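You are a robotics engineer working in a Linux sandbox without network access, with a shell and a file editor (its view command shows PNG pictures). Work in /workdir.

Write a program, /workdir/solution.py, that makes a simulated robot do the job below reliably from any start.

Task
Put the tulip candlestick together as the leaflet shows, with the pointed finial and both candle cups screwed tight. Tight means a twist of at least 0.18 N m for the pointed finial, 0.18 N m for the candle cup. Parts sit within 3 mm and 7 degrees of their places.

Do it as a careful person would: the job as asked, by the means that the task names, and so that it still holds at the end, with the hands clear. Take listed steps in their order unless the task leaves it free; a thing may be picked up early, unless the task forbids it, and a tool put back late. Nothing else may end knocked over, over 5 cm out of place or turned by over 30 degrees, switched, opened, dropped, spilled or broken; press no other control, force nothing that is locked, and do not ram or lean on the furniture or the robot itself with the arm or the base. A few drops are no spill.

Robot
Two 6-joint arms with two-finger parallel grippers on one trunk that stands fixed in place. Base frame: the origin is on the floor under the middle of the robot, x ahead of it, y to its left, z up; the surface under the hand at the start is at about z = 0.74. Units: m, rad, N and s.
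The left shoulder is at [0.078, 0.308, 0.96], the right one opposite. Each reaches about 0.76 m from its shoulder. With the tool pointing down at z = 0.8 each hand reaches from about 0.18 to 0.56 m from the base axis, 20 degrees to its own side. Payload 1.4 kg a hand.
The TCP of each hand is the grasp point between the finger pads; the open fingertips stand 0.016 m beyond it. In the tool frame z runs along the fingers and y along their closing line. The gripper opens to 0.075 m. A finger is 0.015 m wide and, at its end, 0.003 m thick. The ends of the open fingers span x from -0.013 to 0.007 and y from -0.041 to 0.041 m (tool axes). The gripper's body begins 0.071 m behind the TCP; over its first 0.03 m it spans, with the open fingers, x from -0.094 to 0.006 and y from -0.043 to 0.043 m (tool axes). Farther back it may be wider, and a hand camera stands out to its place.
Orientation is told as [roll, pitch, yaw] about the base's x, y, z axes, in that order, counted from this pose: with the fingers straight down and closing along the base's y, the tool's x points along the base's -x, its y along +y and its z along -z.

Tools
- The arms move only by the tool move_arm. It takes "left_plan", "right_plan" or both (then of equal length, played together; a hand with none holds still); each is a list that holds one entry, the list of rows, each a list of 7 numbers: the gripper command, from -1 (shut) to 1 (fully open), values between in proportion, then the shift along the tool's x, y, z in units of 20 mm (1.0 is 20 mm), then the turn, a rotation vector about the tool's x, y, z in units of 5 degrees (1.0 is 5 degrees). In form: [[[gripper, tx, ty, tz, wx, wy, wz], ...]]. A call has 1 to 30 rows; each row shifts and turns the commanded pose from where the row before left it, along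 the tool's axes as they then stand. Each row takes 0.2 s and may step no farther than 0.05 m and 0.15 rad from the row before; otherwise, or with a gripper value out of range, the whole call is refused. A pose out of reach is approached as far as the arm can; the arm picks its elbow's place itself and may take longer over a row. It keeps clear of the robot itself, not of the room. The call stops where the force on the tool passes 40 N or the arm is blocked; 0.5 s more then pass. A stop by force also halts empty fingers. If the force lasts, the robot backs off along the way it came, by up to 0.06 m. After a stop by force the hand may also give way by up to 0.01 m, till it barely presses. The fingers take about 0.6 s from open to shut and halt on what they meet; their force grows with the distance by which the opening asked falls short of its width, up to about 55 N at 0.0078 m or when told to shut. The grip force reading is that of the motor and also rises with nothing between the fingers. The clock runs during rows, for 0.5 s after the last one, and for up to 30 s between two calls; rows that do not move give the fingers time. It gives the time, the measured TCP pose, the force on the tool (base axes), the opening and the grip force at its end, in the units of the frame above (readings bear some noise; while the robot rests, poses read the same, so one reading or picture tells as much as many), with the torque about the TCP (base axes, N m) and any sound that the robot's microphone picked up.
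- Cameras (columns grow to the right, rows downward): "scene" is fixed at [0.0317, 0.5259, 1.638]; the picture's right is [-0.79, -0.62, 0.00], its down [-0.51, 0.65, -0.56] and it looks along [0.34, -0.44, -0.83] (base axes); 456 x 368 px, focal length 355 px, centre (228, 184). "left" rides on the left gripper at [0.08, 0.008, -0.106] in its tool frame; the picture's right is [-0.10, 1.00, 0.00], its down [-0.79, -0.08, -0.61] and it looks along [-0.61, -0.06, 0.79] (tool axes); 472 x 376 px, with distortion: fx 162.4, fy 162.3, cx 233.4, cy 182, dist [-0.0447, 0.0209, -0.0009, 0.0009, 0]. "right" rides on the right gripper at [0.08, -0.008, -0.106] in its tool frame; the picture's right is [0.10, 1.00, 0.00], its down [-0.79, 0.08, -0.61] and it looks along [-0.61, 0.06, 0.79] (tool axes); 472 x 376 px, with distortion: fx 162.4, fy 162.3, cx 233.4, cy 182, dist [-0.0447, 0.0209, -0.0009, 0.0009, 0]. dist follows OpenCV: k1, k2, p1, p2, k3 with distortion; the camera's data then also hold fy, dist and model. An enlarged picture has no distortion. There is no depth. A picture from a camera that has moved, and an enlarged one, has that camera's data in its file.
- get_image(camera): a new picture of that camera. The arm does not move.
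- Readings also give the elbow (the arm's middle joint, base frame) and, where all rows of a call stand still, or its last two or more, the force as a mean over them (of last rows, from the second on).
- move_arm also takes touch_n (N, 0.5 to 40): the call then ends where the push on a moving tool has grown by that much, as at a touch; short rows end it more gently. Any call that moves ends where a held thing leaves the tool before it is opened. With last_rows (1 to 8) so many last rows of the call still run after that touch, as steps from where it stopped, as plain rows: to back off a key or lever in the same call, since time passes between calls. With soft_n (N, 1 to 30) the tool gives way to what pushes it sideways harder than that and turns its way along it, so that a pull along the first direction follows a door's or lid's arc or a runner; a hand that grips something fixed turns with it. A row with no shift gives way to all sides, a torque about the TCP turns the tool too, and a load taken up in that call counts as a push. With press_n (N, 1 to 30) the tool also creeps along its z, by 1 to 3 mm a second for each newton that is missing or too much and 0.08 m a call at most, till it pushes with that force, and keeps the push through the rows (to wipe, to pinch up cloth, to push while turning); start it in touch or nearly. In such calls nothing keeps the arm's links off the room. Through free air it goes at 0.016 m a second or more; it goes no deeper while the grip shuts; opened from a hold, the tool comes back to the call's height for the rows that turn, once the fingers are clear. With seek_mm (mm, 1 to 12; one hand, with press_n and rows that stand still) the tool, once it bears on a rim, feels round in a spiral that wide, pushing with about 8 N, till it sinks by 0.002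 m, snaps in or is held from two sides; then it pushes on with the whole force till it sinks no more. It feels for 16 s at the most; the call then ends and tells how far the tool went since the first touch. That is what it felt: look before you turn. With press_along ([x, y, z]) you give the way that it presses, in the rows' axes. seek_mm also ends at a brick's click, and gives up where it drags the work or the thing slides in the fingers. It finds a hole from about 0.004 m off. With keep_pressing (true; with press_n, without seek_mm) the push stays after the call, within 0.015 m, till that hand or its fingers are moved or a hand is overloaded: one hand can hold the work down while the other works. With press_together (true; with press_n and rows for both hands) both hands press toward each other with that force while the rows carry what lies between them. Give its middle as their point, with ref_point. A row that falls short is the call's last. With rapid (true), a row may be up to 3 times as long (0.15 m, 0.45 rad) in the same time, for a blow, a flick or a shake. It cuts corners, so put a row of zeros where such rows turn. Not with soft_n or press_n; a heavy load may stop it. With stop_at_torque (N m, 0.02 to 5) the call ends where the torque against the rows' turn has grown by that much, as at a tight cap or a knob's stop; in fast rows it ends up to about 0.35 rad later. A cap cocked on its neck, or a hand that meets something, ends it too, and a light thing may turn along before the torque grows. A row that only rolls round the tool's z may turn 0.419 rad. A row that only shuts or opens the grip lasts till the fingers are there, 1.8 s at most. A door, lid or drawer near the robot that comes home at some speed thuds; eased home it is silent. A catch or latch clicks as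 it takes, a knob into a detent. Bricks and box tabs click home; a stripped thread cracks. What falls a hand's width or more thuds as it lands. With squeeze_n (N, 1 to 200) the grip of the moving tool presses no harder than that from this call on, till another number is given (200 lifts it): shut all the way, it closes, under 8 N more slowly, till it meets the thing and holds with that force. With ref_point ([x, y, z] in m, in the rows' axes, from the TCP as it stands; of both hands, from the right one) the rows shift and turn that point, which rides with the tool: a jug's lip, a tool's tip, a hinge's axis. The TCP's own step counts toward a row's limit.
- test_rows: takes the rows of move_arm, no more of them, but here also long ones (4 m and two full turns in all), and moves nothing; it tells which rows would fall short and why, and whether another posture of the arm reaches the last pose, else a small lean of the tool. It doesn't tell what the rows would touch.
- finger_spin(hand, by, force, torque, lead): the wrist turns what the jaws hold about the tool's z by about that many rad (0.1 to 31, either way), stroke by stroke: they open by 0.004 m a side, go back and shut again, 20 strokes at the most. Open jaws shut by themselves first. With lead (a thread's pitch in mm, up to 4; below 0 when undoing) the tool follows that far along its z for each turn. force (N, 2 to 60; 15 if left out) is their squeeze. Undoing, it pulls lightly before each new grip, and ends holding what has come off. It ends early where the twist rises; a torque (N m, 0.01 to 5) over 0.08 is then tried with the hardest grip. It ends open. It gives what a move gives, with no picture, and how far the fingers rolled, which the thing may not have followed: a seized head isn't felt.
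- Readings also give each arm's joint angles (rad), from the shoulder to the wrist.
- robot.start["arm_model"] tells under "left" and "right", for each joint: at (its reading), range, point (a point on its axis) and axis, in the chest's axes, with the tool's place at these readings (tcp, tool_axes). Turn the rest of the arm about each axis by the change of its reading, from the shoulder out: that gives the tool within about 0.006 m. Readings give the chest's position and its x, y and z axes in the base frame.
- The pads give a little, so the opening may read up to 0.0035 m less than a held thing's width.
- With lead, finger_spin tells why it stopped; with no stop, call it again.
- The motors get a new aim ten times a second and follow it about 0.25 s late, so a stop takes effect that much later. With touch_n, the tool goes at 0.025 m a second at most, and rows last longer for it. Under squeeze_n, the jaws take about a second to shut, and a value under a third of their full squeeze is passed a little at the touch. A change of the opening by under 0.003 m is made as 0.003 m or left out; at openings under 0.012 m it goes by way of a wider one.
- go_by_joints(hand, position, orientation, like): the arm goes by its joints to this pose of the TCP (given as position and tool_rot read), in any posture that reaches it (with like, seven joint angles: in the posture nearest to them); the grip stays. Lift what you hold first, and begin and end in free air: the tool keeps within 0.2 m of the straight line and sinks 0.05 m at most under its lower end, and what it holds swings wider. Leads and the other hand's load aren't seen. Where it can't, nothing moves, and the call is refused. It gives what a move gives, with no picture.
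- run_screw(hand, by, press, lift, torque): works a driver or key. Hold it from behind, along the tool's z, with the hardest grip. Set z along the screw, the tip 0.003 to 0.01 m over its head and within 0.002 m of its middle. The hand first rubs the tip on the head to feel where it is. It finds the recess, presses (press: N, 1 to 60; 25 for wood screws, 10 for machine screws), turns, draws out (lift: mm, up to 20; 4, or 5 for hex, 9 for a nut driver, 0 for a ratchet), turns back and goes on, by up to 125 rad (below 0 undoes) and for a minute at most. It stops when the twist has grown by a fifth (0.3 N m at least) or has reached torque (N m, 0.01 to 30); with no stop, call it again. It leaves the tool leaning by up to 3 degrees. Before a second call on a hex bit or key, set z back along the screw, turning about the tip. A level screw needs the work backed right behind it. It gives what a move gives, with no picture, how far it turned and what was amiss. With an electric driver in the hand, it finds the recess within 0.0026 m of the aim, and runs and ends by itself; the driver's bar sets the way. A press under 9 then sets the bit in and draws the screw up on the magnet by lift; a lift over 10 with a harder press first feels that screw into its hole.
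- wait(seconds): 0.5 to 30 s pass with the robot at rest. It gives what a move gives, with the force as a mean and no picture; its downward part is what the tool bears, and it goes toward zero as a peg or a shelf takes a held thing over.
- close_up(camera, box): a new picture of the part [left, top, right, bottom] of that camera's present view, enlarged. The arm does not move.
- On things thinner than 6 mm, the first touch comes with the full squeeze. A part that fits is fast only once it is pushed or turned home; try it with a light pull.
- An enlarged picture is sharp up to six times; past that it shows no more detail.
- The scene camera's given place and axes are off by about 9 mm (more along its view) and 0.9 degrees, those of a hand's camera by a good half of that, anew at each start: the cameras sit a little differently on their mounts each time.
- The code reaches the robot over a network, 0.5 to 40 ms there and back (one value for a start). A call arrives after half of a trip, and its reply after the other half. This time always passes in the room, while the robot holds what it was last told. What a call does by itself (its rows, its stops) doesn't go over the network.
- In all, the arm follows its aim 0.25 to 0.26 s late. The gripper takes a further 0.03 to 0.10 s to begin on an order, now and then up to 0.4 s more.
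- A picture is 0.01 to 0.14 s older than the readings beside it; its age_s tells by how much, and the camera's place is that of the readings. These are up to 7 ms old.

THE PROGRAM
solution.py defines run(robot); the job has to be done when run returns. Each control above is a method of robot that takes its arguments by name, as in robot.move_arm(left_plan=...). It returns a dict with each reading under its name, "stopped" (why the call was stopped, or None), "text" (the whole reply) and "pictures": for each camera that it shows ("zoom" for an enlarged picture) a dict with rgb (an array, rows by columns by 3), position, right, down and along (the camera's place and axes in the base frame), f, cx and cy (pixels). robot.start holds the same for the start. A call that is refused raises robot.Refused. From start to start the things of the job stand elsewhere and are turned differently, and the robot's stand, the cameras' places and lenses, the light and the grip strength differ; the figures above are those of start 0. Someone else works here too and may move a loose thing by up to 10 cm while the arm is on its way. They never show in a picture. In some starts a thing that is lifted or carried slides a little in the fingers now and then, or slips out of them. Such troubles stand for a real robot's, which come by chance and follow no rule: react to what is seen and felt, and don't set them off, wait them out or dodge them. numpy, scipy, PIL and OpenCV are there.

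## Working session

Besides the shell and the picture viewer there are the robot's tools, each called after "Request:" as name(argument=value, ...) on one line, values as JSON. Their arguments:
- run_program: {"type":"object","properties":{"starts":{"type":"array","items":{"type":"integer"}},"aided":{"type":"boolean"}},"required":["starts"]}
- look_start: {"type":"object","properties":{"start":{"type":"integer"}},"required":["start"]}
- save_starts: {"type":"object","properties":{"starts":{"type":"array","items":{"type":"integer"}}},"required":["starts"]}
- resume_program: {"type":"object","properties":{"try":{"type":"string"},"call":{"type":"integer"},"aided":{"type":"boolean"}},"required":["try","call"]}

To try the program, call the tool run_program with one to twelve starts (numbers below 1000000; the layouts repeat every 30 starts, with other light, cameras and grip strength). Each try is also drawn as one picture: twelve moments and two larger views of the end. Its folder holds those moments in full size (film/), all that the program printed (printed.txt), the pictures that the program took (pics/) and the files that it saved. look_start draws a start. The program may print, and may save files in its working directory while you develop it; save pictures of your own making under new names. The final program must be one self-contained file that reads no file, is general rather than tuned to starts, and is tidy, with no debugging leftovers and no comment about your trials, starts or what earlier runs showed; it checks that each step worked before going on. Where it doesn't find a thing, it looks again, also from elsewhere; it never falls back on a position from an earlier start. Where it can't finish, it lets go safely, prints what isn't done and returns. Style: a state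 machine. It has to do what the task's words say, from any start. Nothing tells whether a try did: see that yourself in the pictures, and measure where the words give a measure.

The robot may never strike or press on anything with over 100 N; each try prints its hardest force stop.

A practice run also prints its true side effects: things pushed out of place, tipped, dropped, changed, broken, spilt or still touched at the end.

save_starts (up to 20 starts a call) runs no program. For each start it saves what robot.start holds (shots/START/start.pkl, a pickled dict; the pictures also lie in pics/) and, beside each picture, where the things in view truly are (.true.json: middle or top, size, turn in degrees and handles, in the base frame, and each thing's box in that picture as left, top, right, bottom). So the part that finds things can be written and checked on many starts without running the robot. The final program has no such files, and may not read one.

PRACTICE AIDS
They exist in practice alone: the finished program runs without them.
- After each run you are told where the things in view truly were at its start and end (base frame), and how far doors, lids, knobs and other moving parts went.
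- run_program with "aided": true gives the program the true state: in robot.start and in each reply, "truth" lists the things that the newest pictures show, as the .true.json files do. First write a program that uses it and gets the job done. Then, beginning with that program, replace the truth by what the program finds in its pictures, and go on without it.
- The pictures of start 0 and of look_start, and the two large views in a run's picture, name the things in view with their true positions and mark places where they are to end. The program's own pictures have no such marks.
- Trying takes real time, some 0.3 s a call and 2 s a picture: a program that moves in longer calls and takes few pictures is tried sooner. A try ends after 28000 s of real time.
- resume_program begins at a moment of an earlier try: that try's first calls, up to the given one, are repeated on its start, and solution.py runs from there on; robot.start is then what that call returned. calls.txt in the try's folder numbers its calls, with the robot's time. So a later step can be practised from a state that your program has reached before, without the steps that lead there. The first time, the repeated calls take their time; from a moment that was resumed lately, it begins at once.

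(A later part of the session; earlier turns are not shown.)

```bash
cd /workdir; cat src/d_arm.py
```

```text
# ---------------------------------------------------------------- the arms

class Chain:
    """The six joints of an arm as the robot believes them to be."""
    JOINTS = [0, 1, 3, 4, 5, 6]

    def __init__(self, start, side):
        model = start['arm_model'][side]
        chest = pose(start['chest position'], squared(start['chest axes']))
        self.rest, self.range, points, axes = [np.array(model[key])[self.JOINTS] for key in ('at', 'range', 'point', 'axis')]
        self.points, self.axes = apply(chest, points), unit(axes @ chest[:3, :3].T)
        self.tool = chest @ pose(model['tcp'], squared(model['tool_axes']))

    def walk(self, q):
        R, t, axes, points = np.eye(3), np.zeros(3), [], []
        for point, axis, angle in zip(self.points, self.axes, q - self.rest):
            axes.append(R @ axis)
            points.append(R @ point + t)
            R = R @ turn(axis * angle)
            t = points[-1] - R @ point
        return pose(t, R) @ self.tool, np.array(axes), np.array(points)

    def forward(self, q):
        return self.walk(q)[0]

    def solve(self, T, q):
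        """The joint angles near `q` that come closest to T, and by how much they miss it."""
        for _ in range(25):
            now, axes, points = self.walk(q)
            miss = np.concatenate([T[:3, 3] - now[:3, 3], turn_of(T[:3, :3] @ now[:3, :3].T)])
            if np.abs(miss).max() < 2e-5:
                break
            J = np.hstack([np.cross(axes, now[:3, 3] - points), axes]).T
            step = np.linalg.solve(J.T @ J + 1e-4 * np.eye(6), J.T @ miss)
            q = np.clip(q + step * min(1, 0.5 / np.abs(step).max()), *self.range.T)
        return q, np.abs(miss).max()


@dataclass(eq=False)
class Thing:
    """A part with its pose: in the base frame, or in the tool frame while a hand holds it."""
    kind: Kind
    T: np.ndarray

    def solids(self):
        return self.kind.shape.placed(self.T)


class Arm:
    """Moves one arm to true poses. `error` holds its joints' offsets and the shift of its base."""
    SHAKE = np.array([0.012, 0.02, -0.02, 0.02, 0.02, 0.02])
    TREMBLE = np.array([0.007, 0, 0, 0, 0.007, 0.012])
    MARGIN = np.array([[0.05, 0.05, 0.3, 0.04, 0.05, 0.05], [-0.05, -0.05, -0.04, -0.04, -0.05, -0.05]])

    def __init__(self, robot, side):
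        self.robot, self.side = robot, side
        self.chain = Chain(robot.start, side)
        self.error, self.droop, self.balance = np.zeros(9), np.zeros(6), np.ones(3)
        self.opening, self.load, self.q = WIDE_OPEN, None, self.chain.rest
        self.command = self.read(robot.start)
        self.goal = self.aim = self.q
        self.mount = self.given_mount = inv(self.command) @ self.camera_of(robot.start['pictures'][side])

    # -------- where the hand is

    def read(self, reply):
        self.gap, self.moment = reply[self.side + '_finger_gap'], np.array(reply[self.side + '_moment'])
        roll, pitch, yaw = reply[self.side + '_tool_rot']
        reported = pose(reply[self.side + '_position'], hand_axes(yaw, -pitch) @ turn([-roll, 0, 0]))
        self.q = self.chain.solve(reported, np.array(reply[self.side + '_joint angles'])[Chain.JOINTS])[0]
        return reported

    def true(self, q, error=None):
        error = self.error if error is None else error
        return pose(error[6:]) @ self.chain.forward(q + error[:6])

    @property
    def T(self):
        return self.true(self.q)

    @property
    def shoulder(self):
        return self.chain.points[0] + self.error[6:]

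    def bearing(self, point):
        return heading(point - self.shoulder)

    def distance(self, point):
        return np.hypot(*(point - self.shoulder)[:2])

    def solve(self, T, near=None):
        """The joint readings that bring the hand to T, or None."""
        q, miss = self.chain.solve(pose(-self.error[6:]) @ T, self.chain.rest if near is None else near + self.error[:6])
        low, high = self.chain.range.T + self.MARGIN
        q = q - self.error[:6]
        return q if miss < 1e-4 and (q > low).all() and (q < high).all() else None

    def reaches(self, *poses):
        return all(self.solve(T) is not None for T in poses)

    def hand(self, gap=None):
        return fingers(self.gap if gap is None else gap) + PALM

    def holds(self):
        return self.load is not None and abs(self.gap - self.load.kind.width * MM) < 5 * MM

    def bulk(self, gap=None):
        """Points all over the hand and its load, in the tool frame."""
        return (self.hand(gap) + CAMERA + (self.load.solids() if self.load else Shape())).skin()

    # -------- moving

    def play(self, aims, **options):
        """Sends the joints through the given aims, a row for each."""
        for first in range(0, len(aims), 30):
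            rows, command = [], self.command
            for aim in aims[first:first + 30]:
                step = inv(command) @ self.chain.forward(aim)
                command = command @ step
                rows.append([2 * self.opening / WIDE_OPEN - 1, *step[:3, 3] / 0.02, *turn_of(step[:3, :3]) / (5 * DEG)])
            reply = self.robot.move_arm(**{self.side + '_plan': [np.array(rows).tolist()]}, **options)
            reported = self.read(reply)
            self.command, self.aim = self.chain.forward(aim), aim
            if reply['stopped']:
                self.command, self.goal, self.aim, self.droop = reported, self.q, self.q, np.zeros(6)
                raise Setback(f'the {self.side} arm was stopped: {reply["stopped"]}')

    def between(self, start, end, stride=35 * MM, swing=0.125):
        far, angle = apart(self.chain.forward(start), self.chain.forward(end))
        count = int(max(far / stride, angle / swing, np.abs(end - start).max() / 0.15)) + 1
        return list(np.linspace(start, end, count + 1)[1:])

    def follow(self, path, shake=(0, 0, 0, 0, 0, 0), fade=0):
        """Follows joint angles. Shaking the joints, less and less for `fade` more rows, frees them of friction."""
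        path = np.array(path) + np.linspace(self.aim - self.goal, self.droop, len(path) + 1)[1:]
        left = np.arange(len(path) + fade)[::-1]
        aims = np.vstack([path, *path[-1:].repeat(fade, 0)]) + np.outer(np.minimum(1, left / max(fade, 1)) * (-1) ** left, shake)
        self.goal = path[-1] - self.droop
        self.play([aim for a, b in zip([self.aim, *aims], aims) for aim in self.between(a, b, 48 * MM, 0.146)])

    def trace(self, poses):
        path = [self.goal]
        for T in poses:
            path.append(self.solve(T, path[-1]))
            if path[-1] is None:
                raise Setback(f'the {self.side} arm cannot reach that far')
        return path[1:]

    def glide(self, T, stride=15 * MM, **shaking):
        """Moves the hand in a straight line."""
        start = self.true(self.goal)
        far, angle = apart(start, T)
        count = int(max(far / stride, angle / 0.08)) + 1
        self.follow(self.trace([blend(start, T, (i + 1) / count) for i in range(count)]), **shaking)

    def nudge(self, T):
        """A short move from where the hand really is, allowing for the joints to lag as they do now."""
        self.goal, self.droop = self.q, self.aim - self.q
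        self.glide(T, 10 * MM, shake=self.TREMBLE, fade=2)

    def settle(self, T, within):
        for _ in range(4):
            if apart(self.T, T)[0] > within:
                self.nudge(T)

    def creep(self, T, way=-UP):
        """Closes in on T along `way` in ever shorter steps, keeping to the line. Tells whether it got there."""
        lefts = []
        while len(lefts) < 5 or lefts[-5] - lefts[-1] > 1.5 * MM:
            lefts.append((T - self.T)[:3, 3] @ way)
            if lefts[-1] < 1 * MM:
                return True
            self.nudge(pose(-way * max(0, lefts[-1] - np.clip(0.4 * lefts[-1], 3 * MM, 15 * MM))) @ T)
        return False

    def fingers_to(self, opening, squeeze=200):
        self.opening = min(opening, WIDE_OPEN)
        self.play([self.aim], squeeze_n=squeeze)

    def raised(self, q, bulk, floor):
        """A posture near q with all of the hand above `floor`, drawn in towards the shoulder where it must be."""
        T = self.true(q)
        lift = max(0, floor - apply(T, bulk)[:, 2].min()) * UP
        options = (self.solve(pose(lift - back * towards(self.bearing(T[:3, 3]))) @ T, q) for back in np.arange(0, 0.25, 0.02))
        return next((option for option in options if option is not None), q)

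    def travel(self, T, scenery):
        """Takes the hand to T by the lowest way that keeps clear of the scenery."""
        goal, bulk = self.solve(T), self.bulk()
        if goal is None:
            raise Setback(f'the {self.side} arm cannot reach that far')
        ends = [self.true(self.goal), T]
        rooms = np.array([scenery.room(apply(end, bulk)) for end in ends])
        short = np.hypot(*(ends[0] - T)[:2, 3]) < 0.06
        ways = []
        for floor in [0] * int(short) + [0.865, 0.9, 0.94, 0.98, 1.01]:
            corners = [self.goal, self.raised(self.goal, bulk, floor), self.raised(goal, bulk, floor), goal]
            path = [q for a, b in zip(corners, corners[1:]) for q in self.between(a, b)]
            spare = min(scenery.room(apply(via, bulk)) - min(25 * MM, *rooms + [0.25 * apart(via, end)[0] for end in ends])
                        for via in map(self.true, path))
            ways.append((spare, path))
            if spare > -2 * MM:
                break
        spare, path = max(ways, key=lambda way: way[0])
        if spare < -15 * MM:
            raise Setback(f'the {self.side} arm has no free way')
        self.droop = self.droop * short
        self.follow(path)

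    # -------- looking

    @staticmethod
    def camera_of(data):
        return pose(data['position'], squared([data['right'], data['down'], data['along']]))

    def look(self, *targets):
        """A view with the whole picture and an enlarged one for each set of points."""
        data = self.robot.get_image(camera=self.side)['pictures'][self.side]
        self.q = self.chain.solve(self.camera_of(data) @ inv(self.given_mount), self.q)[0]
        view = View(self.T @ self.mount, [Picture(data, self.balance)], self.hand().placed(inv(self.mount)))
        for points in targets:
            view = self.enlarge(view, points)
        return view

    def enlarge(self, view, points):
        whole = view.pictures[0]
        uv = whole.distorted(view.pixels(whole, points).clip(0, whole.size))
        half = whole.size / 2 * np.clip(((np.ptp(uv, axis=0) + 8) / whole.size).max(), 1 / 6, 1)
        middle = np.clip((uv.min(0) + uv.max(0)) / 2, half, whole.size - half)
        box = np.concatenate([middle - half, middle + half]).clip(0).tolist()
        data = self.robot.close_up(camera=self.side, box=box)['pictures']['zoom']
        return View(view.T, view.pictures + [Picture(data, self.balance)], view.gripper)

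    def tune_camera(self):
        """Sets the white balance by the table's cloth and finds the camera's true mount from the fingers."""
        picture = self.look().pictures[0]
        cloth = picture.rgb[picture.mask('green') > 0]
        if len(cloth) > 1000:
            self.balance = self.balance * CLOTH / np.median(cloth, axis=0)
        shape, T = fingers(self.gap), self.T
        view = self.look(apply(T, [(x, y, z) for x, z in ((0.01, 0.03), (-0.03, -0.02)) for y in (-0.06, 0.06)]))
        view.gripper = Shape()
        starts = [pose(shift * view.T[:3, 2]) @ T for shift in (-6 * MM, 0, 6 * MM)]
        seen = best_fit(shape, starts, (4, 4, 0.35, 0.35), view, 16 * MM)
        if seen.support < 0.35:
            raise Setback(f'the {self.side} camera does not show the fingers')
        self.mount = inv(seen.T) @ view.T

    def aimed(self, point, yaw, slope, distance, offset=18 * DEG):
        """The hand's pose for seeing `point` along `yaw`, `slope` down from level, `offset` beside the fingers' line."""
        axes = hand_axes(yaw, np.pi / 2 - slope - offset)
        eye = point - distance * (np.cos(slope) * towards(yaw) - np.sin(slope) * UP)
        return pose(eye - axes @ self.mount[:3, 3], axes)


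class Scenery:
    """What a hand has to keep clear of: the given points, the table and the robot's trunk."""

    def __init__(self, *clouds):
        self.tree = cKDTree(np.vstack([np.zeros((1, 3)), *clouds]))

    def room(self, points):
        trunk = np.maximum(points[:, 0] - 0.115, points[:, 2] - 0.93).min()
        return min(self.tree.query(points, distance_upper_bound=0.08)[0].min(), 0.08, points[:, 2].min() - TABLE, trunk)
```

```bash
cd /workdir; cat src/e_find.py
```

```text
# ---------------------------------------------------------------- finding things

SPOTS = np.array([(x, y, 0) for x in np.arange(0.16, 0.7, 0.005) for y in np.arange(-0.6, 0.6, 0.005)])
BENCH = np.array([0.355, 0, 0])


def stances(kind):
    return [upright([0, 0, 0], yaw) for yaw in np.arange(1 if kind.round else 18) * 10 * DEG]


def likely_poses(view, kind, spots, most, known=Shape()):
    """Poses on the table at which the kind's colour fills its shape, the best first."""
    picture, options = view.pictures[0], stances(kind)
    size = int(5 * min(kind.radius, kind.height) * picture.f / 0.35)
    unknown = cv2.dilate(view.cover(picture, known + view.gripper.placed(view.T)), np.ones((5, 5))) == 0
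    contrast = picture.mask(kind.colour) * unknown * cv2.blur(0.8 * picture.mask('green') + picture.mask('tray'), (size, size))
    spots = spots + TRAY * UP
    spots = spots[picture.inside(view.pixels(picture, spots))]
    if not len(spots):
        return []
    scores, found = [], []
    for stance in options:
        core = apply(stance, kind.core)
        if kind.colour == 'white':  # wax looks white only where the light falls on it from above
            core = core[core[:, 2] > core[:, 2].max() - 8 * MM]
        scores.append(picture.sample(contrast, view.pixels(picture, spots[:, None] + core)).mean(1))
    best, which = np.max(scores, axis=0), np.argmax(scores, axis=0)
    while len(found) < most and best.max() > 0.08:
        i = best.argmax()
        found.append(pose(spots[i]) @ options[which[i]])
        best[np.linalg.norm(spots - spots[i], axis=1) < np.clip(kind.radius, 25 * MM, 45 * MM)] = 0
    return found


def ground(view, kind, T):
    """The height of what the part stands on: the cloth or a tray."""
    picture = view.pictures[0]
    ring = T[:3, 3] + (kind.radius + 8 * MM) * np.array([towards(a) for a in np.arange(24) * 15 * DEG])
    greener = picture.sample(picture.mask('green') - picture.mask('tray'), view.pixels(picture, ring)[None])
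    return TABLE if kind is FOOT or greener.mean() > 0 else TRAY


def examine(view, kind, T, reach, screens):
    """Fits a part that rests on the table near T. Its `score` tells how well edges and colour agree."""
    yaws = [0] if kind.round else [-6, -2, 2, 6]
    starts = [pose((ground(view, kind, T) - T[2, 3]) * UP) @ T @ upright([0, 0, 0], yaw * DEG) for yaw in yaws]
    body = best_fit(kind.shape, starts, (6, 1.5, 0.7, 1e-3 if kind.round else 5), view, reach, screens, level=True)
    match, shown = view.colour_match(body.solids(), kind.colour)
    body.score = (body.support + 0.25 * min(match, 0.6) - 0.1) * (shown > 0.3)
    return body


def work_spot(view, foot):
    """The place for the foot: on bare cloth, as near as may be to where both hands work well."""
    picture = view.pictures[0]
    bare = np.maximum(picture.mask('green'), cv2.dilate(view.cover(picture, STEM.placed(foot)), np.ones((9, 9))))
    spots = SPOTS[np.hypot(*(SPOTS - BENCH).T[:2]) < 0.09] + TABLE * UP
    disc = np.array([r * towards(a) for r in (0.03, 0.06, 0.074, 0.082) for a in np.arange(36) * 10 * DEG])
    taken = 1 - picture.sample(cv2.blur(bare, (3, 3)), view.pixels(picture, spots[:, None] + disc)).mean(1)
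    return spots[(np.hypot(*((spots - BENCH) * [1, 0.5, 0]).T[:2]) + 0.5 * taken).argmin()]


def calibrate(arms, sightings):
    """Sets the arms' errors so that all sightings of the foot agree. Returns its places and each sighting's misfit.

    A sighting is an arm, its joint readings, the foot's pose in its camera and the number of the foot's place.
    """
    spread = np.array([3 * DEG] * 6 + [20 * MM] * 3)
    marks = np.array([[0, 0, 0], [0, 0, FOOT.height]])
    guesses = {place: (arm.true(q) @ arm.mount @ T)[:2, 3] for arm, q, T, place in sightings}

    def unpack(x):
        errors = {arm: x[9 * i:9 * i + 9] * spread for i, arm in enumerate(arms)}
        return errors, {place: np.append(guesses[place] + 0.02 * xy, TABLE) for place, xy in zip(guesses, x[18:].reshape(-1, 2))}

    def misfits(x):
        errors, places = unpack(x)
        rows = []
        for arm, q, T, place in sightings:
            seen = apply(T, marks)
            miss = apply(inv(arm.true(q, errors[arm]) @ arm.mount), places[place] + marks) - seen
            rows.append((miss - 0.5 * unit(seen) * (miss * unit(seen)).sum(1, keepdims=True)).ravel() / (0.7 * MM))
        return np.array(rows)

    def residuals(x):
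        rows = misfits(x)
        return np.concatenate([(rows / (1 + (rows ** 2).mean(1, keepdims=True) / 4) ** 0.25).ravel(), x[:18]])

    x = least_squares(residuals, np.zeros(18 + 2 * len(guesses)), method='lm').x
    errors, places = unpack(x)
    for arm in arms:
        arm.error = errors[arm]
    return places, np.sqrt((misfits(x) ** 2).mean(1))


def key_yaw(sights):
    """The direction of the key on the stem, from pairs of a view and the foot's pose in it."""
    yaws = np.arange(36) * 5 * DEG
    scores = np.array([[fit([Body(KEY, T @ upright([0, 0, 0], yaw - heading(T[:3, 0])), 0.2, 0.2)], [view], STEM.placed(T),
                            [(3, 9)]).support for yaw in yaws] for view, T in sights]).mean(0)
    off = wrap(yaws - yaws[scores.argmax()], np.pi)
    return yaws[scores.argmax()] + np.average(off, weights=np.exp(40 * scores) * (np.abs(off) < 12 * DEG))
```

```bash
cd /workdir; cat src/f_job.py
```

```text
# ---------------------------------------------------------------- the job

def backed(T, distance):
    """The hand's pose T drawn back along its fingers."""
    return T @ pose(-distance * UP)


def lifted(T, height):
    return pose(height * UP) @ T


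class Job:
    """The state machine: each state is a method that returns the next one."""

    def __init__(self, robot):
        self.robot = robot
        self.arms = [Arm(robot, side) for side in ('left', 'right')]
        self.worker = self.arms[0]
        self.foot = None
        self.sightings = []
        self.foot_placed = False
        self.loose, self.built, self.steps = [], [], list(STEPS)
        self.setbacks = 0

    def run(self, state=None):
        state = state or self.prepare
        while state:
            try:
                state = state()
            except (Setback, self.robot.Refused) as trouble:
                print(f'Setback in {state.__name__}: {trouble}')
                self.setbacks += 1
                state = None

    # -------- what is where

    @property
    def step(self):
        return self.steps[0]

    @property
    def watcher(self):
        return self.other(self.worker)

    def other(self, arm):
        return self.arms[arm is self.arms[0]]

    def stick(self):
        """The shape of what is built, in the foot's frame."""
        return sum((part.solids() for part in self.built), STEM + KEY)

    def solids(self, *without):
        things = [thing.solids() for thing in self.loose if thing not in without]
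        return sum(things, Shape() if self.foot is None or FOOT in without else self.stick().placed(self.foot))

    def scenery(self, arm, *without, busy=()):
        other, solids = self.other(arm), self.solids(*without)
        return Scenery(apply(other.T, other.bulk()), *[solids.skin()] if solids else [], *busy)

    def park(self, arm):
        T = pose(arm.shoulder * [1, 1, 0] + [0.25, 0, 1.0], hand_axes(0, 20 * DEG))
        if apart(arm.T, T)[0] > 0.03:
            arm.travel(T, self.scenery(arm))

    def overlook(self, arm, yaw, reach, pitch):
        arm.travel(pose(arm.shoulder * [1, 1, 0] + reach * towards(yaw) + UP, hand_axes(yaw, pitch)), self.scenery(arm))

    def watch(self, arm, point, busy=()):
        """Takes the arm to where its camera sees `point` from the side, clear of the other hand's work."""
        scenery, bulk = self.scenery(arm, busy=busy), arm.bulk()
        for distance, slope, swing in itertools.product((0.25, 0.28, 0.31, 0.34), (22, 30, 38), (0, 15, -15, 30, -30)):
            T = arm.aimed(point, arm.bearing(point) + swing * DEG, slope * DEG, distance)
            if arm.reaches(T) and scenery.room(apply(T, bulk)) > 30 * MM:
                return arm.travel(T, self.scenery(arm))
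        raise Setback(f'the {arm.side} hand has no place to watch from')

    def sight_foot(self, arm, guess=None):
        """The foot as an arm that may be badly calibrated sees it: a view and the foot's pose, or None."""
        view = arm.look()
        spots = SPOTS[np.abs(SPOTS[:, 1]) < 0.25] if guess is None else SPOTS[np.hypot(*(SPOTS - guess).T[:2]) < 0.16]
        for T in likely_poses(view, FOOT, spots, 3):
            ray = T[:3, 3] - view.T[:3, 3]
            close = arm.enlarge(view, FOOT.box(T, 15 * MM))
            body = best_fit(STEM, [pose(share * ray) @ T for share in np.arange(-0.15, 0.16, 0.05)], (15, 15, 4), close, 30 * MM)
            if fit([body], [close], passes=FINE).support > 0.25:
                close = arm.enlarge(close, apply(body.T, [[0, 0, 0.06], [0, 0, 0.135]]))
                if fit([body], [close], passes=FINE).support > 0.4:
                    return close, body.T
        return None

    def survey(self, arm, kinds, yaw, reach, pitch):
        """Looks down at the table for parts of the given kinds that are not accounted for."""
        self.overlook(arm, yaw, reach, pitch)
        view, known, spots = arm.look(), self.solids(), SPOTS[np.hypot(*(SPOTS - arm.shoulder).T[:2]) < 0.66]
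        found, closes = [], []
        for kind in kinds:
            for T in likely_poses(view, kind, spots, self.missing(kind) + 2, known):
                close = next((c for at, size, c in closes if apart(at, T)[0] + kind.size < size + 8 * MM), None)
                if close is None:
                    close = arm.enlarge(view, kind.box(T, 20 * MM))
                    closes.append((T, kind.size, close))
                found.append((examine(close, kind, T, 12 * MM, known), kind))
        for body, kind in sorted(found, key=lambda pair: -pair[0].score):
            apart_from_rest = Scenery(self.solids().skin()).tree.query(body.solids().skin())[0].min() > 5 * MM
            if body.score > 0.42 and self.missing(kind) and apart_from_rest:
                self.loose.append(Thing(kind, body.T))

    def missing(self, kind):
        return sum(step.kind is kind for step in self.steps) - sum(thing.kind is kind for thing in self.loose)

    # -------- states: getting ready

    def prepare(self):
        for arm in self.arms:
            self.park(arm)
            arm.tune_camera()
        return self.find_foot

    def find_foot(self):
        for reach, pitch, arm in [(r, p, arm) for r, p in ((0.3, 30), (0.36, 35), (0.24, 15)) for arm in self.arms]:
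            self.overlook(arm, arm.bearing(np.array([0.5, 0, 0])), reach, pitch * DEG)
            sight = self.sight_foot(arm)
            if sight:
                self.foot, self.worker = upright([*sight[1][:2, 3], TABLE]), arm
                return self.measure_foot
            self.park(arm)
        raise Setback('the foot is not to be seen')

    def measure_foot(self):
        """Both cameras see the foot from several sides, which also calibrates the arms."""
        place, fresh, views = len(self.sightings), [], []
        for arm in (self.worker, self.watcher):
            self.park(self.other(arm))
            for swing, slope, distance in ((0, 45, 0.3), (35, 55, 0.3), (25, 30, 0.3), (-30, 30, 0.3), (-40, 58, 0.3)):
                point = self.foot[:3, 3] + 0.05 * UP
                scenery, bulk = self.scenery(arm), arm.bulk()
                options = (arm.aimed(point, arm.bearing(point) + share * swing * DEG, (slope + more) * DEG, distance + farther)
                           for farther in (0, 0.04, 0.08) for share in (1, 0.6) for more in (0, -8, 8))
                T = next((T for T in options if arm.reaches(T) and scenery.room(apply(T, bulk)) > 45 * MM and T[2, 3] > 0.89), None)
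                if T is not None:
                    arm.travel(T, scenery)
                    sight = self.sight_foot(arm, point)
                    if sight:
                        fresh.append((arm, arm.q, inv(sight[0].T) @ sight[1], place))
                        views.append(sight[0])
        if min(sum(sighting[0] is arm for sighting in fresh) for arm in self.arms) < 3:
            raise Setback('too few views show the foot')
        places, misfit = calibrate(self.arms, self.sightings + fresh)
        if np.median(misfit[place:]) > 2.5:
            raise Setback('the views of the foot disagree')
        self.sightings += fresh
        for (arm, q, _, _), view in zip(fresh, views):
            view.T = arm.true(q) @ arm.mount
        yaw = key_yaw([(view, view.T @ sighting[2]) for sighting, view in zip(fresh, views)])
        self.foot = upright(places[place], yaw % np.pi)
        self.worker = self.watcher
        return self.next_step if self.foot_placed else self.find_parts

    def find_parts(self):
        for arm in self.arms:
            self.park(self.other(arm))
            for reach, pitch in ((0.28, 10), (0.36, 14), (0.22, 5)):
                kinds = [kind for kind in PARTS if kind.side == arm.side and self.missing(kind)]
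                if kinds:
                    self.survey(arm, kinds, 0, reach, pitch * DEG)
        return self.move_foot

    def move_foot(self):
        """Brings the foot to where both hands reach all of the candlestick from above."""
        arm = self.worker = self.nearest_arm(self.foot)
        self.park(self.watcher)
        self.overlook(arm, arm.bearing(BENCH), 0.31, 14 * DEG)
        spot = work_spot(arm.look(), self.foot)
        swing = np.clip(wrap(np.pi / 2 - heading(self.foot[:3, 0]), np.pi), -24 * DEG, 24 * DEG)
        foot = Thing(FOOT, self.foot)

        def carried(T):
            return upright(spot, swing) @ pose(-foot.T[:3, 3]) @ T

        middle = (arm.bearing(spot) - swing - arm.bearing(self.foot[:3, 3])) / 2
        grasp = self.take(arm, foot, lambda T: arm.reaches(carried(T), lifted(carried(T), 0.06), lifted(T, 0.06)), middle)
        start, unloaded = arm.T, arm.droop
        arm.glide(lifted(grasp, 0.05))
        arm.settle(lifted(grasp, 0.025), 5 * MM)
        arm.glide(lifted(carried(grasp), 0.025), 12 * MM)
        arm.settle(lifted(carried(grasp), 0.02), 5 * MM)
        arm.droop = unloaded
        arm.glide(carried(grasp), 3 * MM)
        self.foot = upright([*(arm.T @ inv(start) @ foot.T)[:2, 3], TABLE], heading(self.foot[:3, 0]) + swing)
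        self.let_go(arm, 0.07)
        self.foot_placed = True
        return self.measure_foot

    # -------- taking and letting go

    def nearest_arm(self, T):
        return min(self.arms, key=lambda arm: arm.distance(T[:3, 3]))

    def grasp_for(self, arm, thing, serves, aside):
        """The handiest pose from which the arm can take the thing and that `serves` what follows."""
        kind = thing.kind
        point = apply(thing.T, kind.grip_z * MM * UP)
        ahead = arm.bearing(point)
        turns = aside + np.array([0, 20, -20, 40, -40, 65, -65, 90, -90]) * DEG
        scenery, bulk = self.scenery(arm, thing, kind), arm.bulk(kind.width * MM + 26 * MM)
        options = []
        for swing, pitch in itertools.product(turns if kind.round else [wrap(heading(thing.T[:3, 0]) - ahead, np.pi)], kind.pitches):
            T = backed(pose(point, hand_axes(ahead + swing, pitch * DEG)), kind.grip_depth * MM)
            way = [T, backed(T, kind.standoff / 2), backed(T, kind.standoff)]
            if arm.reaches(*way, lifted(T, 0.04), pose(0.012 * towards(ahead)) @ T) and serves(T):
                options.append((min(scenery.room(apply(via, bulk)) for via in way), T))
                if options[-1][0] > 7 * MM:
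                    break
        if not options:
            raise Setback(f'the {kind.name} is out of reach')
        return max(options, key=lambda option: option[0])[1]

    def refine(self, arm, thing, reach):
        """Measures a thing on the table again from close by."""
        kind = thing.kind
        body = examine(arm.look(kind.box(thing.T, reach)), kind, thing.T, reach, self.solids(thing, kind))
        if body.score < 0.4:
            raise Setback(f'the {kind.name} is not where it was')
        thing.T = body.T

    def take(self, arm, thing, serves, aside=0.0):
        """Closes the hand on a thing that rests on the table. Returns the hand's pose."""
        kind = thing.kind
        arm.opening = min(WIDE_OPEN, kind.width * MM + 26 * MM)
        arm.travel(backed(self.grasp_for(arm, thing, serves, aside), kind.standoff), self.scenery(arm))
        self.refine(arm, thing, 22 * MM)
        grasp = self.grasp_for(arm, thing, serves, aside)
        arm.glide(backed(grasp, 25 * MM))
        for back in (9 * MM, 0):
            arm.creep(backed(grasp, back), grasp[:3, 2])
            before = apply(thing.T, kind.middle)
            self.refine(arm, thing, 8 * MM)
            grasp = pose(apply(thing.T, kind.middle) - before) @ grasp
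        arm.settle(grasp, 2 * MM)
        arm.fingers_to(0, kind.squeeze)
        arm.load = Thing(kind, inv(arm.T) @ thing.T)
        arm.load.T[1, 3] = 0
        if not arm.holds():
            raise Setback(f'the fingers did not close on the {kind.name}')
        return grasp

    def let_go(self, arm, back):
        width, arm.load = arm.gap, None
        arm.fingers_to(width + 22 * MM)
        arm.goal, arm.droop = arm.q, np.zeros(6)
        arm.glide(backed(arm.T, back))

    # -------- bringing a part to its seat

    def spin_for(self, arm, held):
        """How to turn a part, held in the pose `held`, about its axis so that the arm can seat it; or None."""
        kind, seat = self.step.kind, self.foot @ self.step.seat
        ahead = wrap(arm.bearing(seat[:3, 3]) + np.pi / 2 - heading((seat @ inv(held))[:3, 1]))
        spins = ahead + np.array([0, 20, -20, 40, -40]) * DEG if kind.round else [np.round(ahead / np.pi) * np.pi]
        scenery, bulk = Scenery(self.solids().skin()), (PALM + CAMERA).skin()
        best, most = None, 0
        for spin in spins:
            way = [self.foot @ self.step.over(height) @ upright([0, 0, 0], spin) @ inv(held) for height in (-5, kind.clear + 25)]
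            room = min(20 * MM, *[scenery.room(apply(T, bulk)) for T in way]) + 6 * MM
            if room > most + 4 * MM and arm.reaches(*way):
                best, most = spin, room
        return best

    def measure(self, T, spread):
        """Fits the step's part, expected at T, and the candlestick to what both hands see. Returns the part's pose."""
        arm, kind, seat = self.worker, self.step.kind, self.step.seat
        part = Body(kind.shape, T, *spread, 1e-3 if kind.round else 3)
        stick = Body(self.stick(), self.foot, 3, 1.5, 0.3, 1.5)
        points = np.vstack([kind.box(T, 6 * MM), apply(self.foot @ seat, [0, 0, max(kind.entry - 35, -14) * MM])])
        views = [arm.look(points), self.watcher.look(points).loosen(2.5, 2.5, 0.4, 0.4)]
        fit([part, stick], views, arm.hand().placed(arm.T))
        if stick.support < 0.3:
            raise Setback('the candlestick is not where it was')
        level = upright([0, 0, 0], heading(stick.T[:3, 0]))
        self.foot = pose((stick.T @ seat)[:3, 3] - (level @ seat)[:3, 3]) @ level
        if part.support < 0.3:
            raise Setback(f'the {kind.name} is not where it was')
        return part.T

    def offset(self, T):
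        """How a pose of the step's part lies to its seat: sideways and up in mm, and its lean."""
        local = inv(self.foot @ self.step.seat) @ T
        return np.hypot(*local[:2, 3]) / MM, local[2, 3] / MM, tilt_of(local)

    def measure_load(self):
        arm = self.worker
        T = self.measure(arm.T @ arm.load.T, (2.5, 2.5, 2))
        arm.load.T = inv(arm.T) @ T
        return self.offset(T)

    # -------- states: one step of the leaflet

    def next_step(self):
        if not self.steps:
            return None
        return self.fetch

    def fetch(self):
        kind = self.step.kind
        thing = min((thing for thing in self.loose if thing.kind is kind), key=lambda thing: thing.T[0, 3])
        arm = self.worker = self.nearest_arm(thing.T)
        self.steps.sort(key=lambda step: (step.kind is not kind, step.kind is kind and -arm.distance((self.foot @ step.seat)[:3, 3])))
        grasp = self.take(arm, thing, lambda T: self.spin_for(arm, inv(T) @ thing.T) is not None)
        self.loose.remove(thing)
        arm.glide(lifted(grasp, 0.04), 10 * MM)
        return self.place

    def place(self):
        arm, step, kind = self.worker, self.step, self.step.kind
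        spin = self.spin_for(arm, arm.load.T)
        if spin is None:
            raise Setback(f'the {kind.name} is held awkwardly')

        def hand(height):
            return self.foot @ step.over(height) @ upright([0, 0, 0], spin) @ inv(arm.load.T)

        def line_up(height, within):
            """Comes down to `height`; tells whether the part is then over its seat."""
            arm.creep(hand(height))
            aside, _, lean = self.measure_load()
            return aside < within and lean < 3 * DEG

        def enter():
            if kind.clear > kind.entry + 5 and not line_up(kind.clear + 4, 3) or not line_up(kind.entry + 5, 2):
                return False
            arm.creep(hand(kind.entry + 1))
            for shake in (0, 1):
                if shake:
                    arm.follow([arm.goal], arm.SHAKE, 8)
                elif arm.creep(hand(kind.entry - 4)):
                    break
            arm.glide(hand(kind.thread - 3), 5 * MM, shake=arm.SHAKE / 2, fade=2)
            return self.measure_load()[1] < kind.thread + 2

        busy = [apply(hand(height), arm.bulk(WIDE_OPEN)) for height in (0, kind.clear / 2, kind.clear + 20)]
        self.watch(self.watcher, (self.foot @ step.over(kind.entry))[:3, 3], busy)
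        arm.travel(hand(kind.clear + 24), self.scenery(arm))
        self.measure_load()
        for _ in range(4):
            if enter():
                break
            arm.glide(lifted(arm.true(arm.goal), 15 * MM))
            arm.glide(hand(kind.clear + 24))
        else:
            raise Setback(f'the {kind.name} does not go down')
        self.part = arm.T @ arm.load.T
        self.let_go(arm, 0.03)
        return self.check

    def check(self):
        step, kind = self.step, self.step.kind
        T = self.measure(self.foot @ step.over(kind.thread), (1.5, 3, 2))
        aside, up, lean = self.offset(T)
        if aside > 2.5 or up > kind.thread + 2 or lean > 6 * DEG:
            raise Setback(f'the {kind.name} is not in its seat')
        self.part = T
        if kind.thread:
            return self.screw
        if not kind.round:
            self.foot = upright(self.foot[:3, 3], heading(T[:3, 0]))
        return self.step_done

    def screw(self):
        """Turns the part down stroke by stroke till the pads slip on it, then tries it with a harder grip."""
        step, kind = self.step, self.step.kind
        arm = self.worker = self.nearest_arm(self.foot @ step.seat)
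        ahead, up = arm.bearing((self.foot @ step.seat)[:3, 3]), self.offset(self.part)[1]

        def hand(angle, rise=0):
            return pose((self.foot @ step.over(up + kind.grip_z + kind.grip_depth + rise))[:3, 3], hand_axes(ahead + angle))

        def roll(start, end):
            arm.follow(arm.trace([hand(angle) for angle in np.linspace(start, end, int(abs(end - start) / 0.14) + 2)[1:]]))

        half = next((half for half in np.array([102, 90, 75, 60]) * DEG if arm.reaches(hand(half, 30), hand(0), hand(-half))), None)
        if half is None:
            raise Setback(f'the {kind.name} is out of reach for screwing')
        opening = (kind.width + 20) * MM
        busy = [apply(hand(angle, rise), arm.bulk(opening)) for angle in np.linspace(-half, half, 9) for rise in (0, 30)]
        self.watch(self.watcher, (self.foot @ step.over(10))[:3, 3], busy)
        arm.opening = opening
        arm.travel(hand(half, 30), self.scenery(arm))
        arm.creep(hand(half))
        for _ in range(int(1.4 * kind.thread * np.pi / half) + 2):
            up = self.offset(self.measure(self.foot @ step.over(up), (0.5, 1.5, 1)))[1]
            arm.settle(hand(half), 1.8 * MM)
            arm.fingers_to(0, 28)
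            roll(half, -half)
            twist = arm.moment[2]
            print('   stroke', round(up, 1), arm.moment, arm.gap)
            arm.fingers_to(opening)
            if abs(twist) > 0.22 and up < 1.5:
                break
            roll(-half, half)
        else:
            raise Setback(f'the {kind.name} does not come tight')
        roll(-half, -half + 30 * DEG)
        arm.settle(hand(-half + 30 * DEG), 1.5 * MM)
        arm.fingers_to(0, 40)
        for i in range(4):
            roll(-half + (30 - 6 * i) * DEG, -half + (24 - 6 * i) * DEG)
            print('   tighten', arm.moment)
            if abs(arm.moment[2]) > 0.4:
                break
        arm.fingers_to(opening)
        arm.glide(hand(-half + 15 * DEG, 30))
        self.measure(self.foot @ step.seat, (0.5, 1.5, 1))
        return self.step_done

    def step_done(self):
        step = self.steps.pop(0)
        self.built.append(Thing(step.kind, step.seat))
        return self.next_step


def run(robot):
    Job(robot).run()
```

```bash
cd /workdir; cat dev.py hooks.py sol_dev.py pic.py
```

```text
"""Development harness: logging, recording, replay, resume."""
import sys, os, pickle, time, io, json, glob, traceback
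import numpy as np, cv2
sys.path.insert(0,'/workdir')
import main as M
from main import *
np.set_printoptions(precision=1,suppress=True,linewidth=200)
class S: robot=None; n=0; t=0; truth=[]; job=None; fits=[]; shots=0
def mm(v): return (np.array(v)*1e3).round(1)
def log(*a): print(f'[{S.n} {S.t:.0f}s]',*a)
def pack(r):
    r=dict(r)
    if 'pictures' in r: r['pictures']={k:{**p,'rgb':cv2.imencode('.png',np.asarray(p['rgb']),[cv2.IMWRITE_PNG_COMPRESSION,1])[1]} for k,p in r['pictures'].items()}
    return r
def unpack(r):
    if 'pictures' in r: r['pictures']={k:{**p,'rgb':cv2.imdecode(p['rgb'],1)} for k,p in r['pictures'].items()}
    return r
class Tap:
    def __init__(s,robot,start=None,record=True):
        s.r=robot; s.start=start or robot.start; s.Refused=robot.Refused
        s.f=open('rec.pkl','wb') if record else None
        if s.f: pickle.dump(('start',{},pack(s.start)),s.f)
    def __getattr__(s,name):
        def call(**k):
            try: r=getattr(s.r,name)(**k)
            except s.Refused as e:
                if s.f: pickle.dump((name,k,str(e)),s.f); s.f.flush()
                raise
            S.n+=1; S.t=r.get('t',S.t)
            if r.get('truth') is not None: S.truth=r['truth']
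            if s.f: pickle.dump((name,k,pack(r)),s.f); s.f.flush()
            if name not in('get_image','close_up'):
                ex=[l for l in r['text'].split('\n') if l.strip() and not l.startswith(('t:','left_','right_','chest ')) and 'allow' not in l]
                if ex: log('TEXT',' | '.join(ex)[:330])
            return r
        return call
class End(BaseException): pass
class Replay:
    class Refused(Exception): pass
    def __init__(s,d,skip=0,stop=10**9):
        s.f=open(d+'/rec.pkl','rb'); s.start=unpack(pickle.load(s.f)[2]); s.stop=stop
        while skip>0: skip-=not isinstance(pickle.load(s.f)[2],str)
    def __getattr__(s,name):
        def call(**k):
            if S.n>=s.stop: raise End('stop')
            try: n,kk,r=pickle.load(s.f)
            except EOFError: raise End('eof')
            if n!=name: raise End(f'replay has {n}, asked {name}')
            if isinstance(r,str): raise s.Refused(r)
            return unpack(r)
        return call
NAMED={k:v for k,v in vars(M).items() if isinstance(v,Kind)}; NAMED.update({f'step{i}':s for i,s in enumerate(STEPS)})
class P(pickle.Pickler):
    def persistent_id(s,o):
        if isinstance(o,Tap): return 'robot'
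        if isinstance(o,(Kind,Step)): return next(k for k,v in NAMED.items() if v is o)
class U(pickle.Unpickler):
    def persistent_load(s,k): return S.robot if k=='robot' else NAMED[k]
def overlay(view,bodies,screens=Shape(),level=-1,text='',crop=True):
    pic=view.pictures[level]; im=cv2.resize(pic.rgb.clip(0,255).astype(np.uint8),None,fx=2,fy=2,interpolation=cv2.INTER_CUBIC)
    for k,b in enumerate(bodies):
        o=sum((x.solids() for x in bodies if x is not b),screens)
        for _,_,uv,_,_ in view.sight(b.solids(),o,[pic]):
            for u,v in uv*2+0.5: cv2.circle(im,(int(round(u)),int(round(v))),1,[(0,255,255),(0,255,0),(255,0,255)][k%3],-1)
    cv2.putText(im,text,(5,28),0,0.9,(255,255,0),2); return im
def show(name,views,bodies,screens=Shape(),text='',levels=(-1,)):
    os.makedirs('ov',exist_ok=True)
    im=np.hstack([overlay(v,bodies,screens,l,text) for v in views for l in levels if l<len(v.pictures)])
    cv2.imwrite(f'ov/{S.n:04d}_{name}.jpg',im[...,::-1],[cv2.IMWRITE_JPEG_QUALITY,80])
def true_of(kind,T):
    c=[t for t in S.truth if t['name'].endswith(kind.name)]; mid=apply(T,kind.middle)
    return min(c,key=lambda t:np.linalg.norm(np.array(t['centre'])-mid)) if c else None
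def versus(kind,T):
    t=true_of(kind,T)
    if t is None: return '(no truth)'
    return f"err{mm(apply(T,kind.middle)-t['centre'])}"+(f" yaw{np.degrees(wrap(heading(T[:3,0])-t['yaw']*DEG,np.pi)):.1f}" if kind in(ARM,FOOT) else '')+(f" tilt{t['tilt']}" if t['tilt'] else '')
def after(owner,name):
    def deco(f):
        old=getattr(owner,name)
        def new(*a,**k):
            r=old(*a,**k); f(r,*a,**k); return r
        new.__name__=name; setattr(owner,name,new)
    return deco
def states(names):
    for name in names:
        def wrapit(name):
            old=getattr(Job,name)
            def new(self):
                log('==',name,self.step.kind.name if self.steps else '',f'real {time.time()-S.t0:.0f}')
                if S.save:
                    os.makedirs('st',exist_ok=True); P(open(f'st/{S.n:04d}_{name}.pkl','wb')).dump(self)
                return old(self)
            new.__name__=name; setattr(Job,name,new)
        if hasattr(Job,name): wrapit(name)
def go(robot,state=None,save=True):
    import hooks
    S.t0=time.time(); S.save=save
    if state:
        d=os.path.dirname(os.path.dirname(state)); n,name=os.path.basename(state)[:-4].split('_',1); S.n=int(n)
        S.robot=Tap(robot,Replay(d).start,save)
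        if save: open('first','w').write(n)
        S.job=U(open(state,'rb')).load(); first=getattr(S.job,name)
    else:
        S.robot=Tap(robot,None,save); S.job=Job(S.robot); first=None
    try: S.job.run(first)
    except Exception: traceback.print_exc(file=sys.stdout)
    log('END',f'real {time.time()-S.t0:.0f}')
def live(robot):
    out=sys.stdout; sys.stdout=open('log.txt','w',buffering=1)
    go(robot,None if 'arm_model' in robot.start else open('/workdir/resume.txt').read().strip())
    sys.stdout=out
    L=open('log.txt').read().split('\n')
    print('\n'.join(l[:160] for l in L if l.startswith(('Setback','Not ','The ','Trace')) or 'END' in l))
def replay(d,state=None,stop=10**9):
    d=os.path.abspath(d); first=int(open(d+'/first').read()) if os.path.exists(d+'/first') else 0
    if state is not None: state=sorted(glob.glob(f'{d}/st/{state:04d}_*'),key=os.path.getmtime)[0]
    R=Replay(d,int(os.path.basename(state)[:4])-first if state else 0,stop); os.makedirs('/workdir/tmp/rp',exist_ok=True); os.chdir('/workdir/tmp/rp')
    try: go(R,state,False)
    except End as e: print('replay ended:',e)
if __name__=='__main__':
    import dev
    dev.replay(sys.argv[1],*[int(a) for a in sys.argv[2:]])
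from dev import *
import main as M
states('prepare find_foot measure_foot find_parts move_foot next_step search fetch place check screw inspect recover finish put_back'.split())
@after(Arm,'tune_camera')
def _(r,a): d=inv(a.given_mount)@a.mount; log('mount',a.side,mm(d[:3,3]),np.degrees(turn_of(d[:3,:3])),a.balance*100)
@after(Job,'sight_foot')
def _(r,j,a,g=None):
    log('sight',a.side,r and versus(FOOT,r[1]).split(' yaw')[0],'q',np.degrees(a.q).round(0))
    if r: b=fit([Body(STEM,r[1])],[r[0]],passes=[(3,9)]); show('foot',[r[0]],[b],text=f'{b.support:.2f}',levels=(1,2))
@after(M,'calibrate')
def _(r,arms,s):
    for a in arms: log('cal',a.side,np.degrees(a.error[:6]),mm(a.error[6:]))
    log('misfit',r[1],[mm(p) for p in r[0].values()])
@after(Job,'measure_foot')
def _(r,j): log('foot',mm(j.foot[:3,3]),versus(FOOT,j.foot))
@after(M,'examine')
def _(b,view,kind,T,*a):
    log('  exam',kind.name,mm(b.T[:3,3]),f'sup {b.support:.2f} score {b.score:.2f} n {b.count}',versus(kind,b.T)); show('exam_'+kind.name.split()[-1],[view],[b],text=f'{kind.name} {b.score:.2f}')
@after(Job,'survey')
def _(r,j,*a): log('loose',[(t.kind.name.split()[-1],*(t.T[:2,3]*1e3).round().astype(int).tolist()) for t in j.loose])
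states(['step_done'])
@after(M,'fit')
def _(r,bodies,views,screens=Shape(),passes=None): S.lastfit=(bodies,views,screens)
@after(M,'work_spot')
def _(r,*a): log('spot',mm(r))
@after(Arm,'settle')
def _(r,a,T,*x,**k): log('   settle',a.side[0],mm(a.T[:3,3]-T[:3,3]),f'{np.degrees(apart(a.T,T)[1]):.1f}')
oldn=Arm.nudge; NUD=[]
def nudge(a,T): oldn(a,T); NUD.append(' '.join(f'{x:.1f}' for x in mm(a.T[:3,3]-T[:3,3])))
Arm.nudge=nudge
oldc=Arm.creep
def creep(a,*x):
    NUD.clear(); r=oldc(a,*x); log('   creep',r,' | '.join(NUD)); return r
Arm.creep=creep
@after(Job,'take')
def _(r,j,a,thing,*x): log('took',thing.kind.name,f'gap {a.gap*1e3:.1f} miss',mm((inv(r)@a.T)[:3,3]),f'pitch {180-np.degrees(tilt_of(r)):.0f}','load',mm(apply(a.load.T,thing.kind.grip_z*MM*UP)))
@after(Job,'watch')
def _(r,j,a,p,*x): c=a.T@a.mount; log('watch',a.side,mm(c[:3,3]-p),'q',np.degrees(a.q).round(0))
old=Job.measure
def measure(j,T,spread,*x,**k):
    try: return old(j,T,spread,*x,**k)
    finally:
        (p,s),views,sc=S.lastfit; kind=j.step.kind; loc=inv(s.T@j.step.seat)@p.T; w=j.watcher
        tp=true_of(kind,p.T); tf=true_of(FOOT,s.T); ta=true_of(ARM,s.T); tx=''
        if tp and tf:
            seat=np.array(tf['centre'])+[0,0,-0.06+j.step.z*MM]
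            if j.step.x and ta: seat[:2]=ta['centre'][:2]; d=towards(ta['yaw']*DEG); seat+=d*np.sign(d@s.T[:3,0])*j.step.x*MM
            tx=f"true{mm(np.array(tp['centre'])-kind.middle-seat)} tilt{tp['tilt']} foot{mm(np.array(tf['centre'])[:2])}y{tf['yaw']}"
        log('  meas',mm(s.T[:3,:3]@loc[:3,3]),f'lean{np.degrees(tilt_of(loc)):.1f}'+('' if kind.round else f' yaw{np.degrees(wrap(heading(loc[:3,0]),np.pi)):.1f}'),f'sup {p.support:.2f}/{s.support:.2f} dp',mm(p.T[:3,3]-T[:3,3]),'w',mm(apply(views[1].T@inv(w.T@w.mount),T[:3,3])-T[:3,3]),tx)
        show('meas',views,[p,s],sc,f'{kind.name} {p.support:.2f} {s.support:.2f}')
Job.measure=measure
import sys; sys.path.insert(0,'/workdir')
import dev
def run(robot): dev.live(robot)
import sys,pickle,dev,numpy as np,cv2,os
def recs(d):
    f=open(d+'/rec.pkl','rb'); n=(int(open(d+'/first').read()) if os.path.exists(d+'/first') else 0)-1
    while True:
        try: name,k,r=pickle.load(f)
        except EOFError: return
        if not isinstance(r,str): n+=1; yield n,name,k,r
def get(d,ns):
    out={}
    for n,name,k,r in recs(d):
        if n in ns and r.get('pictures'): out[n]=list(dev.unpack(r)['pictures'].values())[0]
    return [out[n] for n in ns if n in out]
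def tile(ims,out='/workdir/tmp/a.png',cols=3,scale=1):
    ims=[cv2.resize(i,None,fx=scale,fy=scale,interpolation=cv2.INTER_AREA) for i in ims]
    h=max(i.shape[0] for i in ims); w=max(i.shape[1] for i in ims); M=np.zeros((h*((len(ims)+cols-1)//cols),w*min(cols,len(ims)),3),np.uint8)
    for k,i in enumerate(ims): M[k//cols*h:k//cols*h+i.shape[0],k%cols*w:k%cols*w+i.shape[1]]=i
    cv2.imwrite(out,M[...,::-1])
if __name__=='__main__':
    tile([p['rgb'] for p in get(sys.argv[1],[int(a) for a in sys.argv[2:]])])
```

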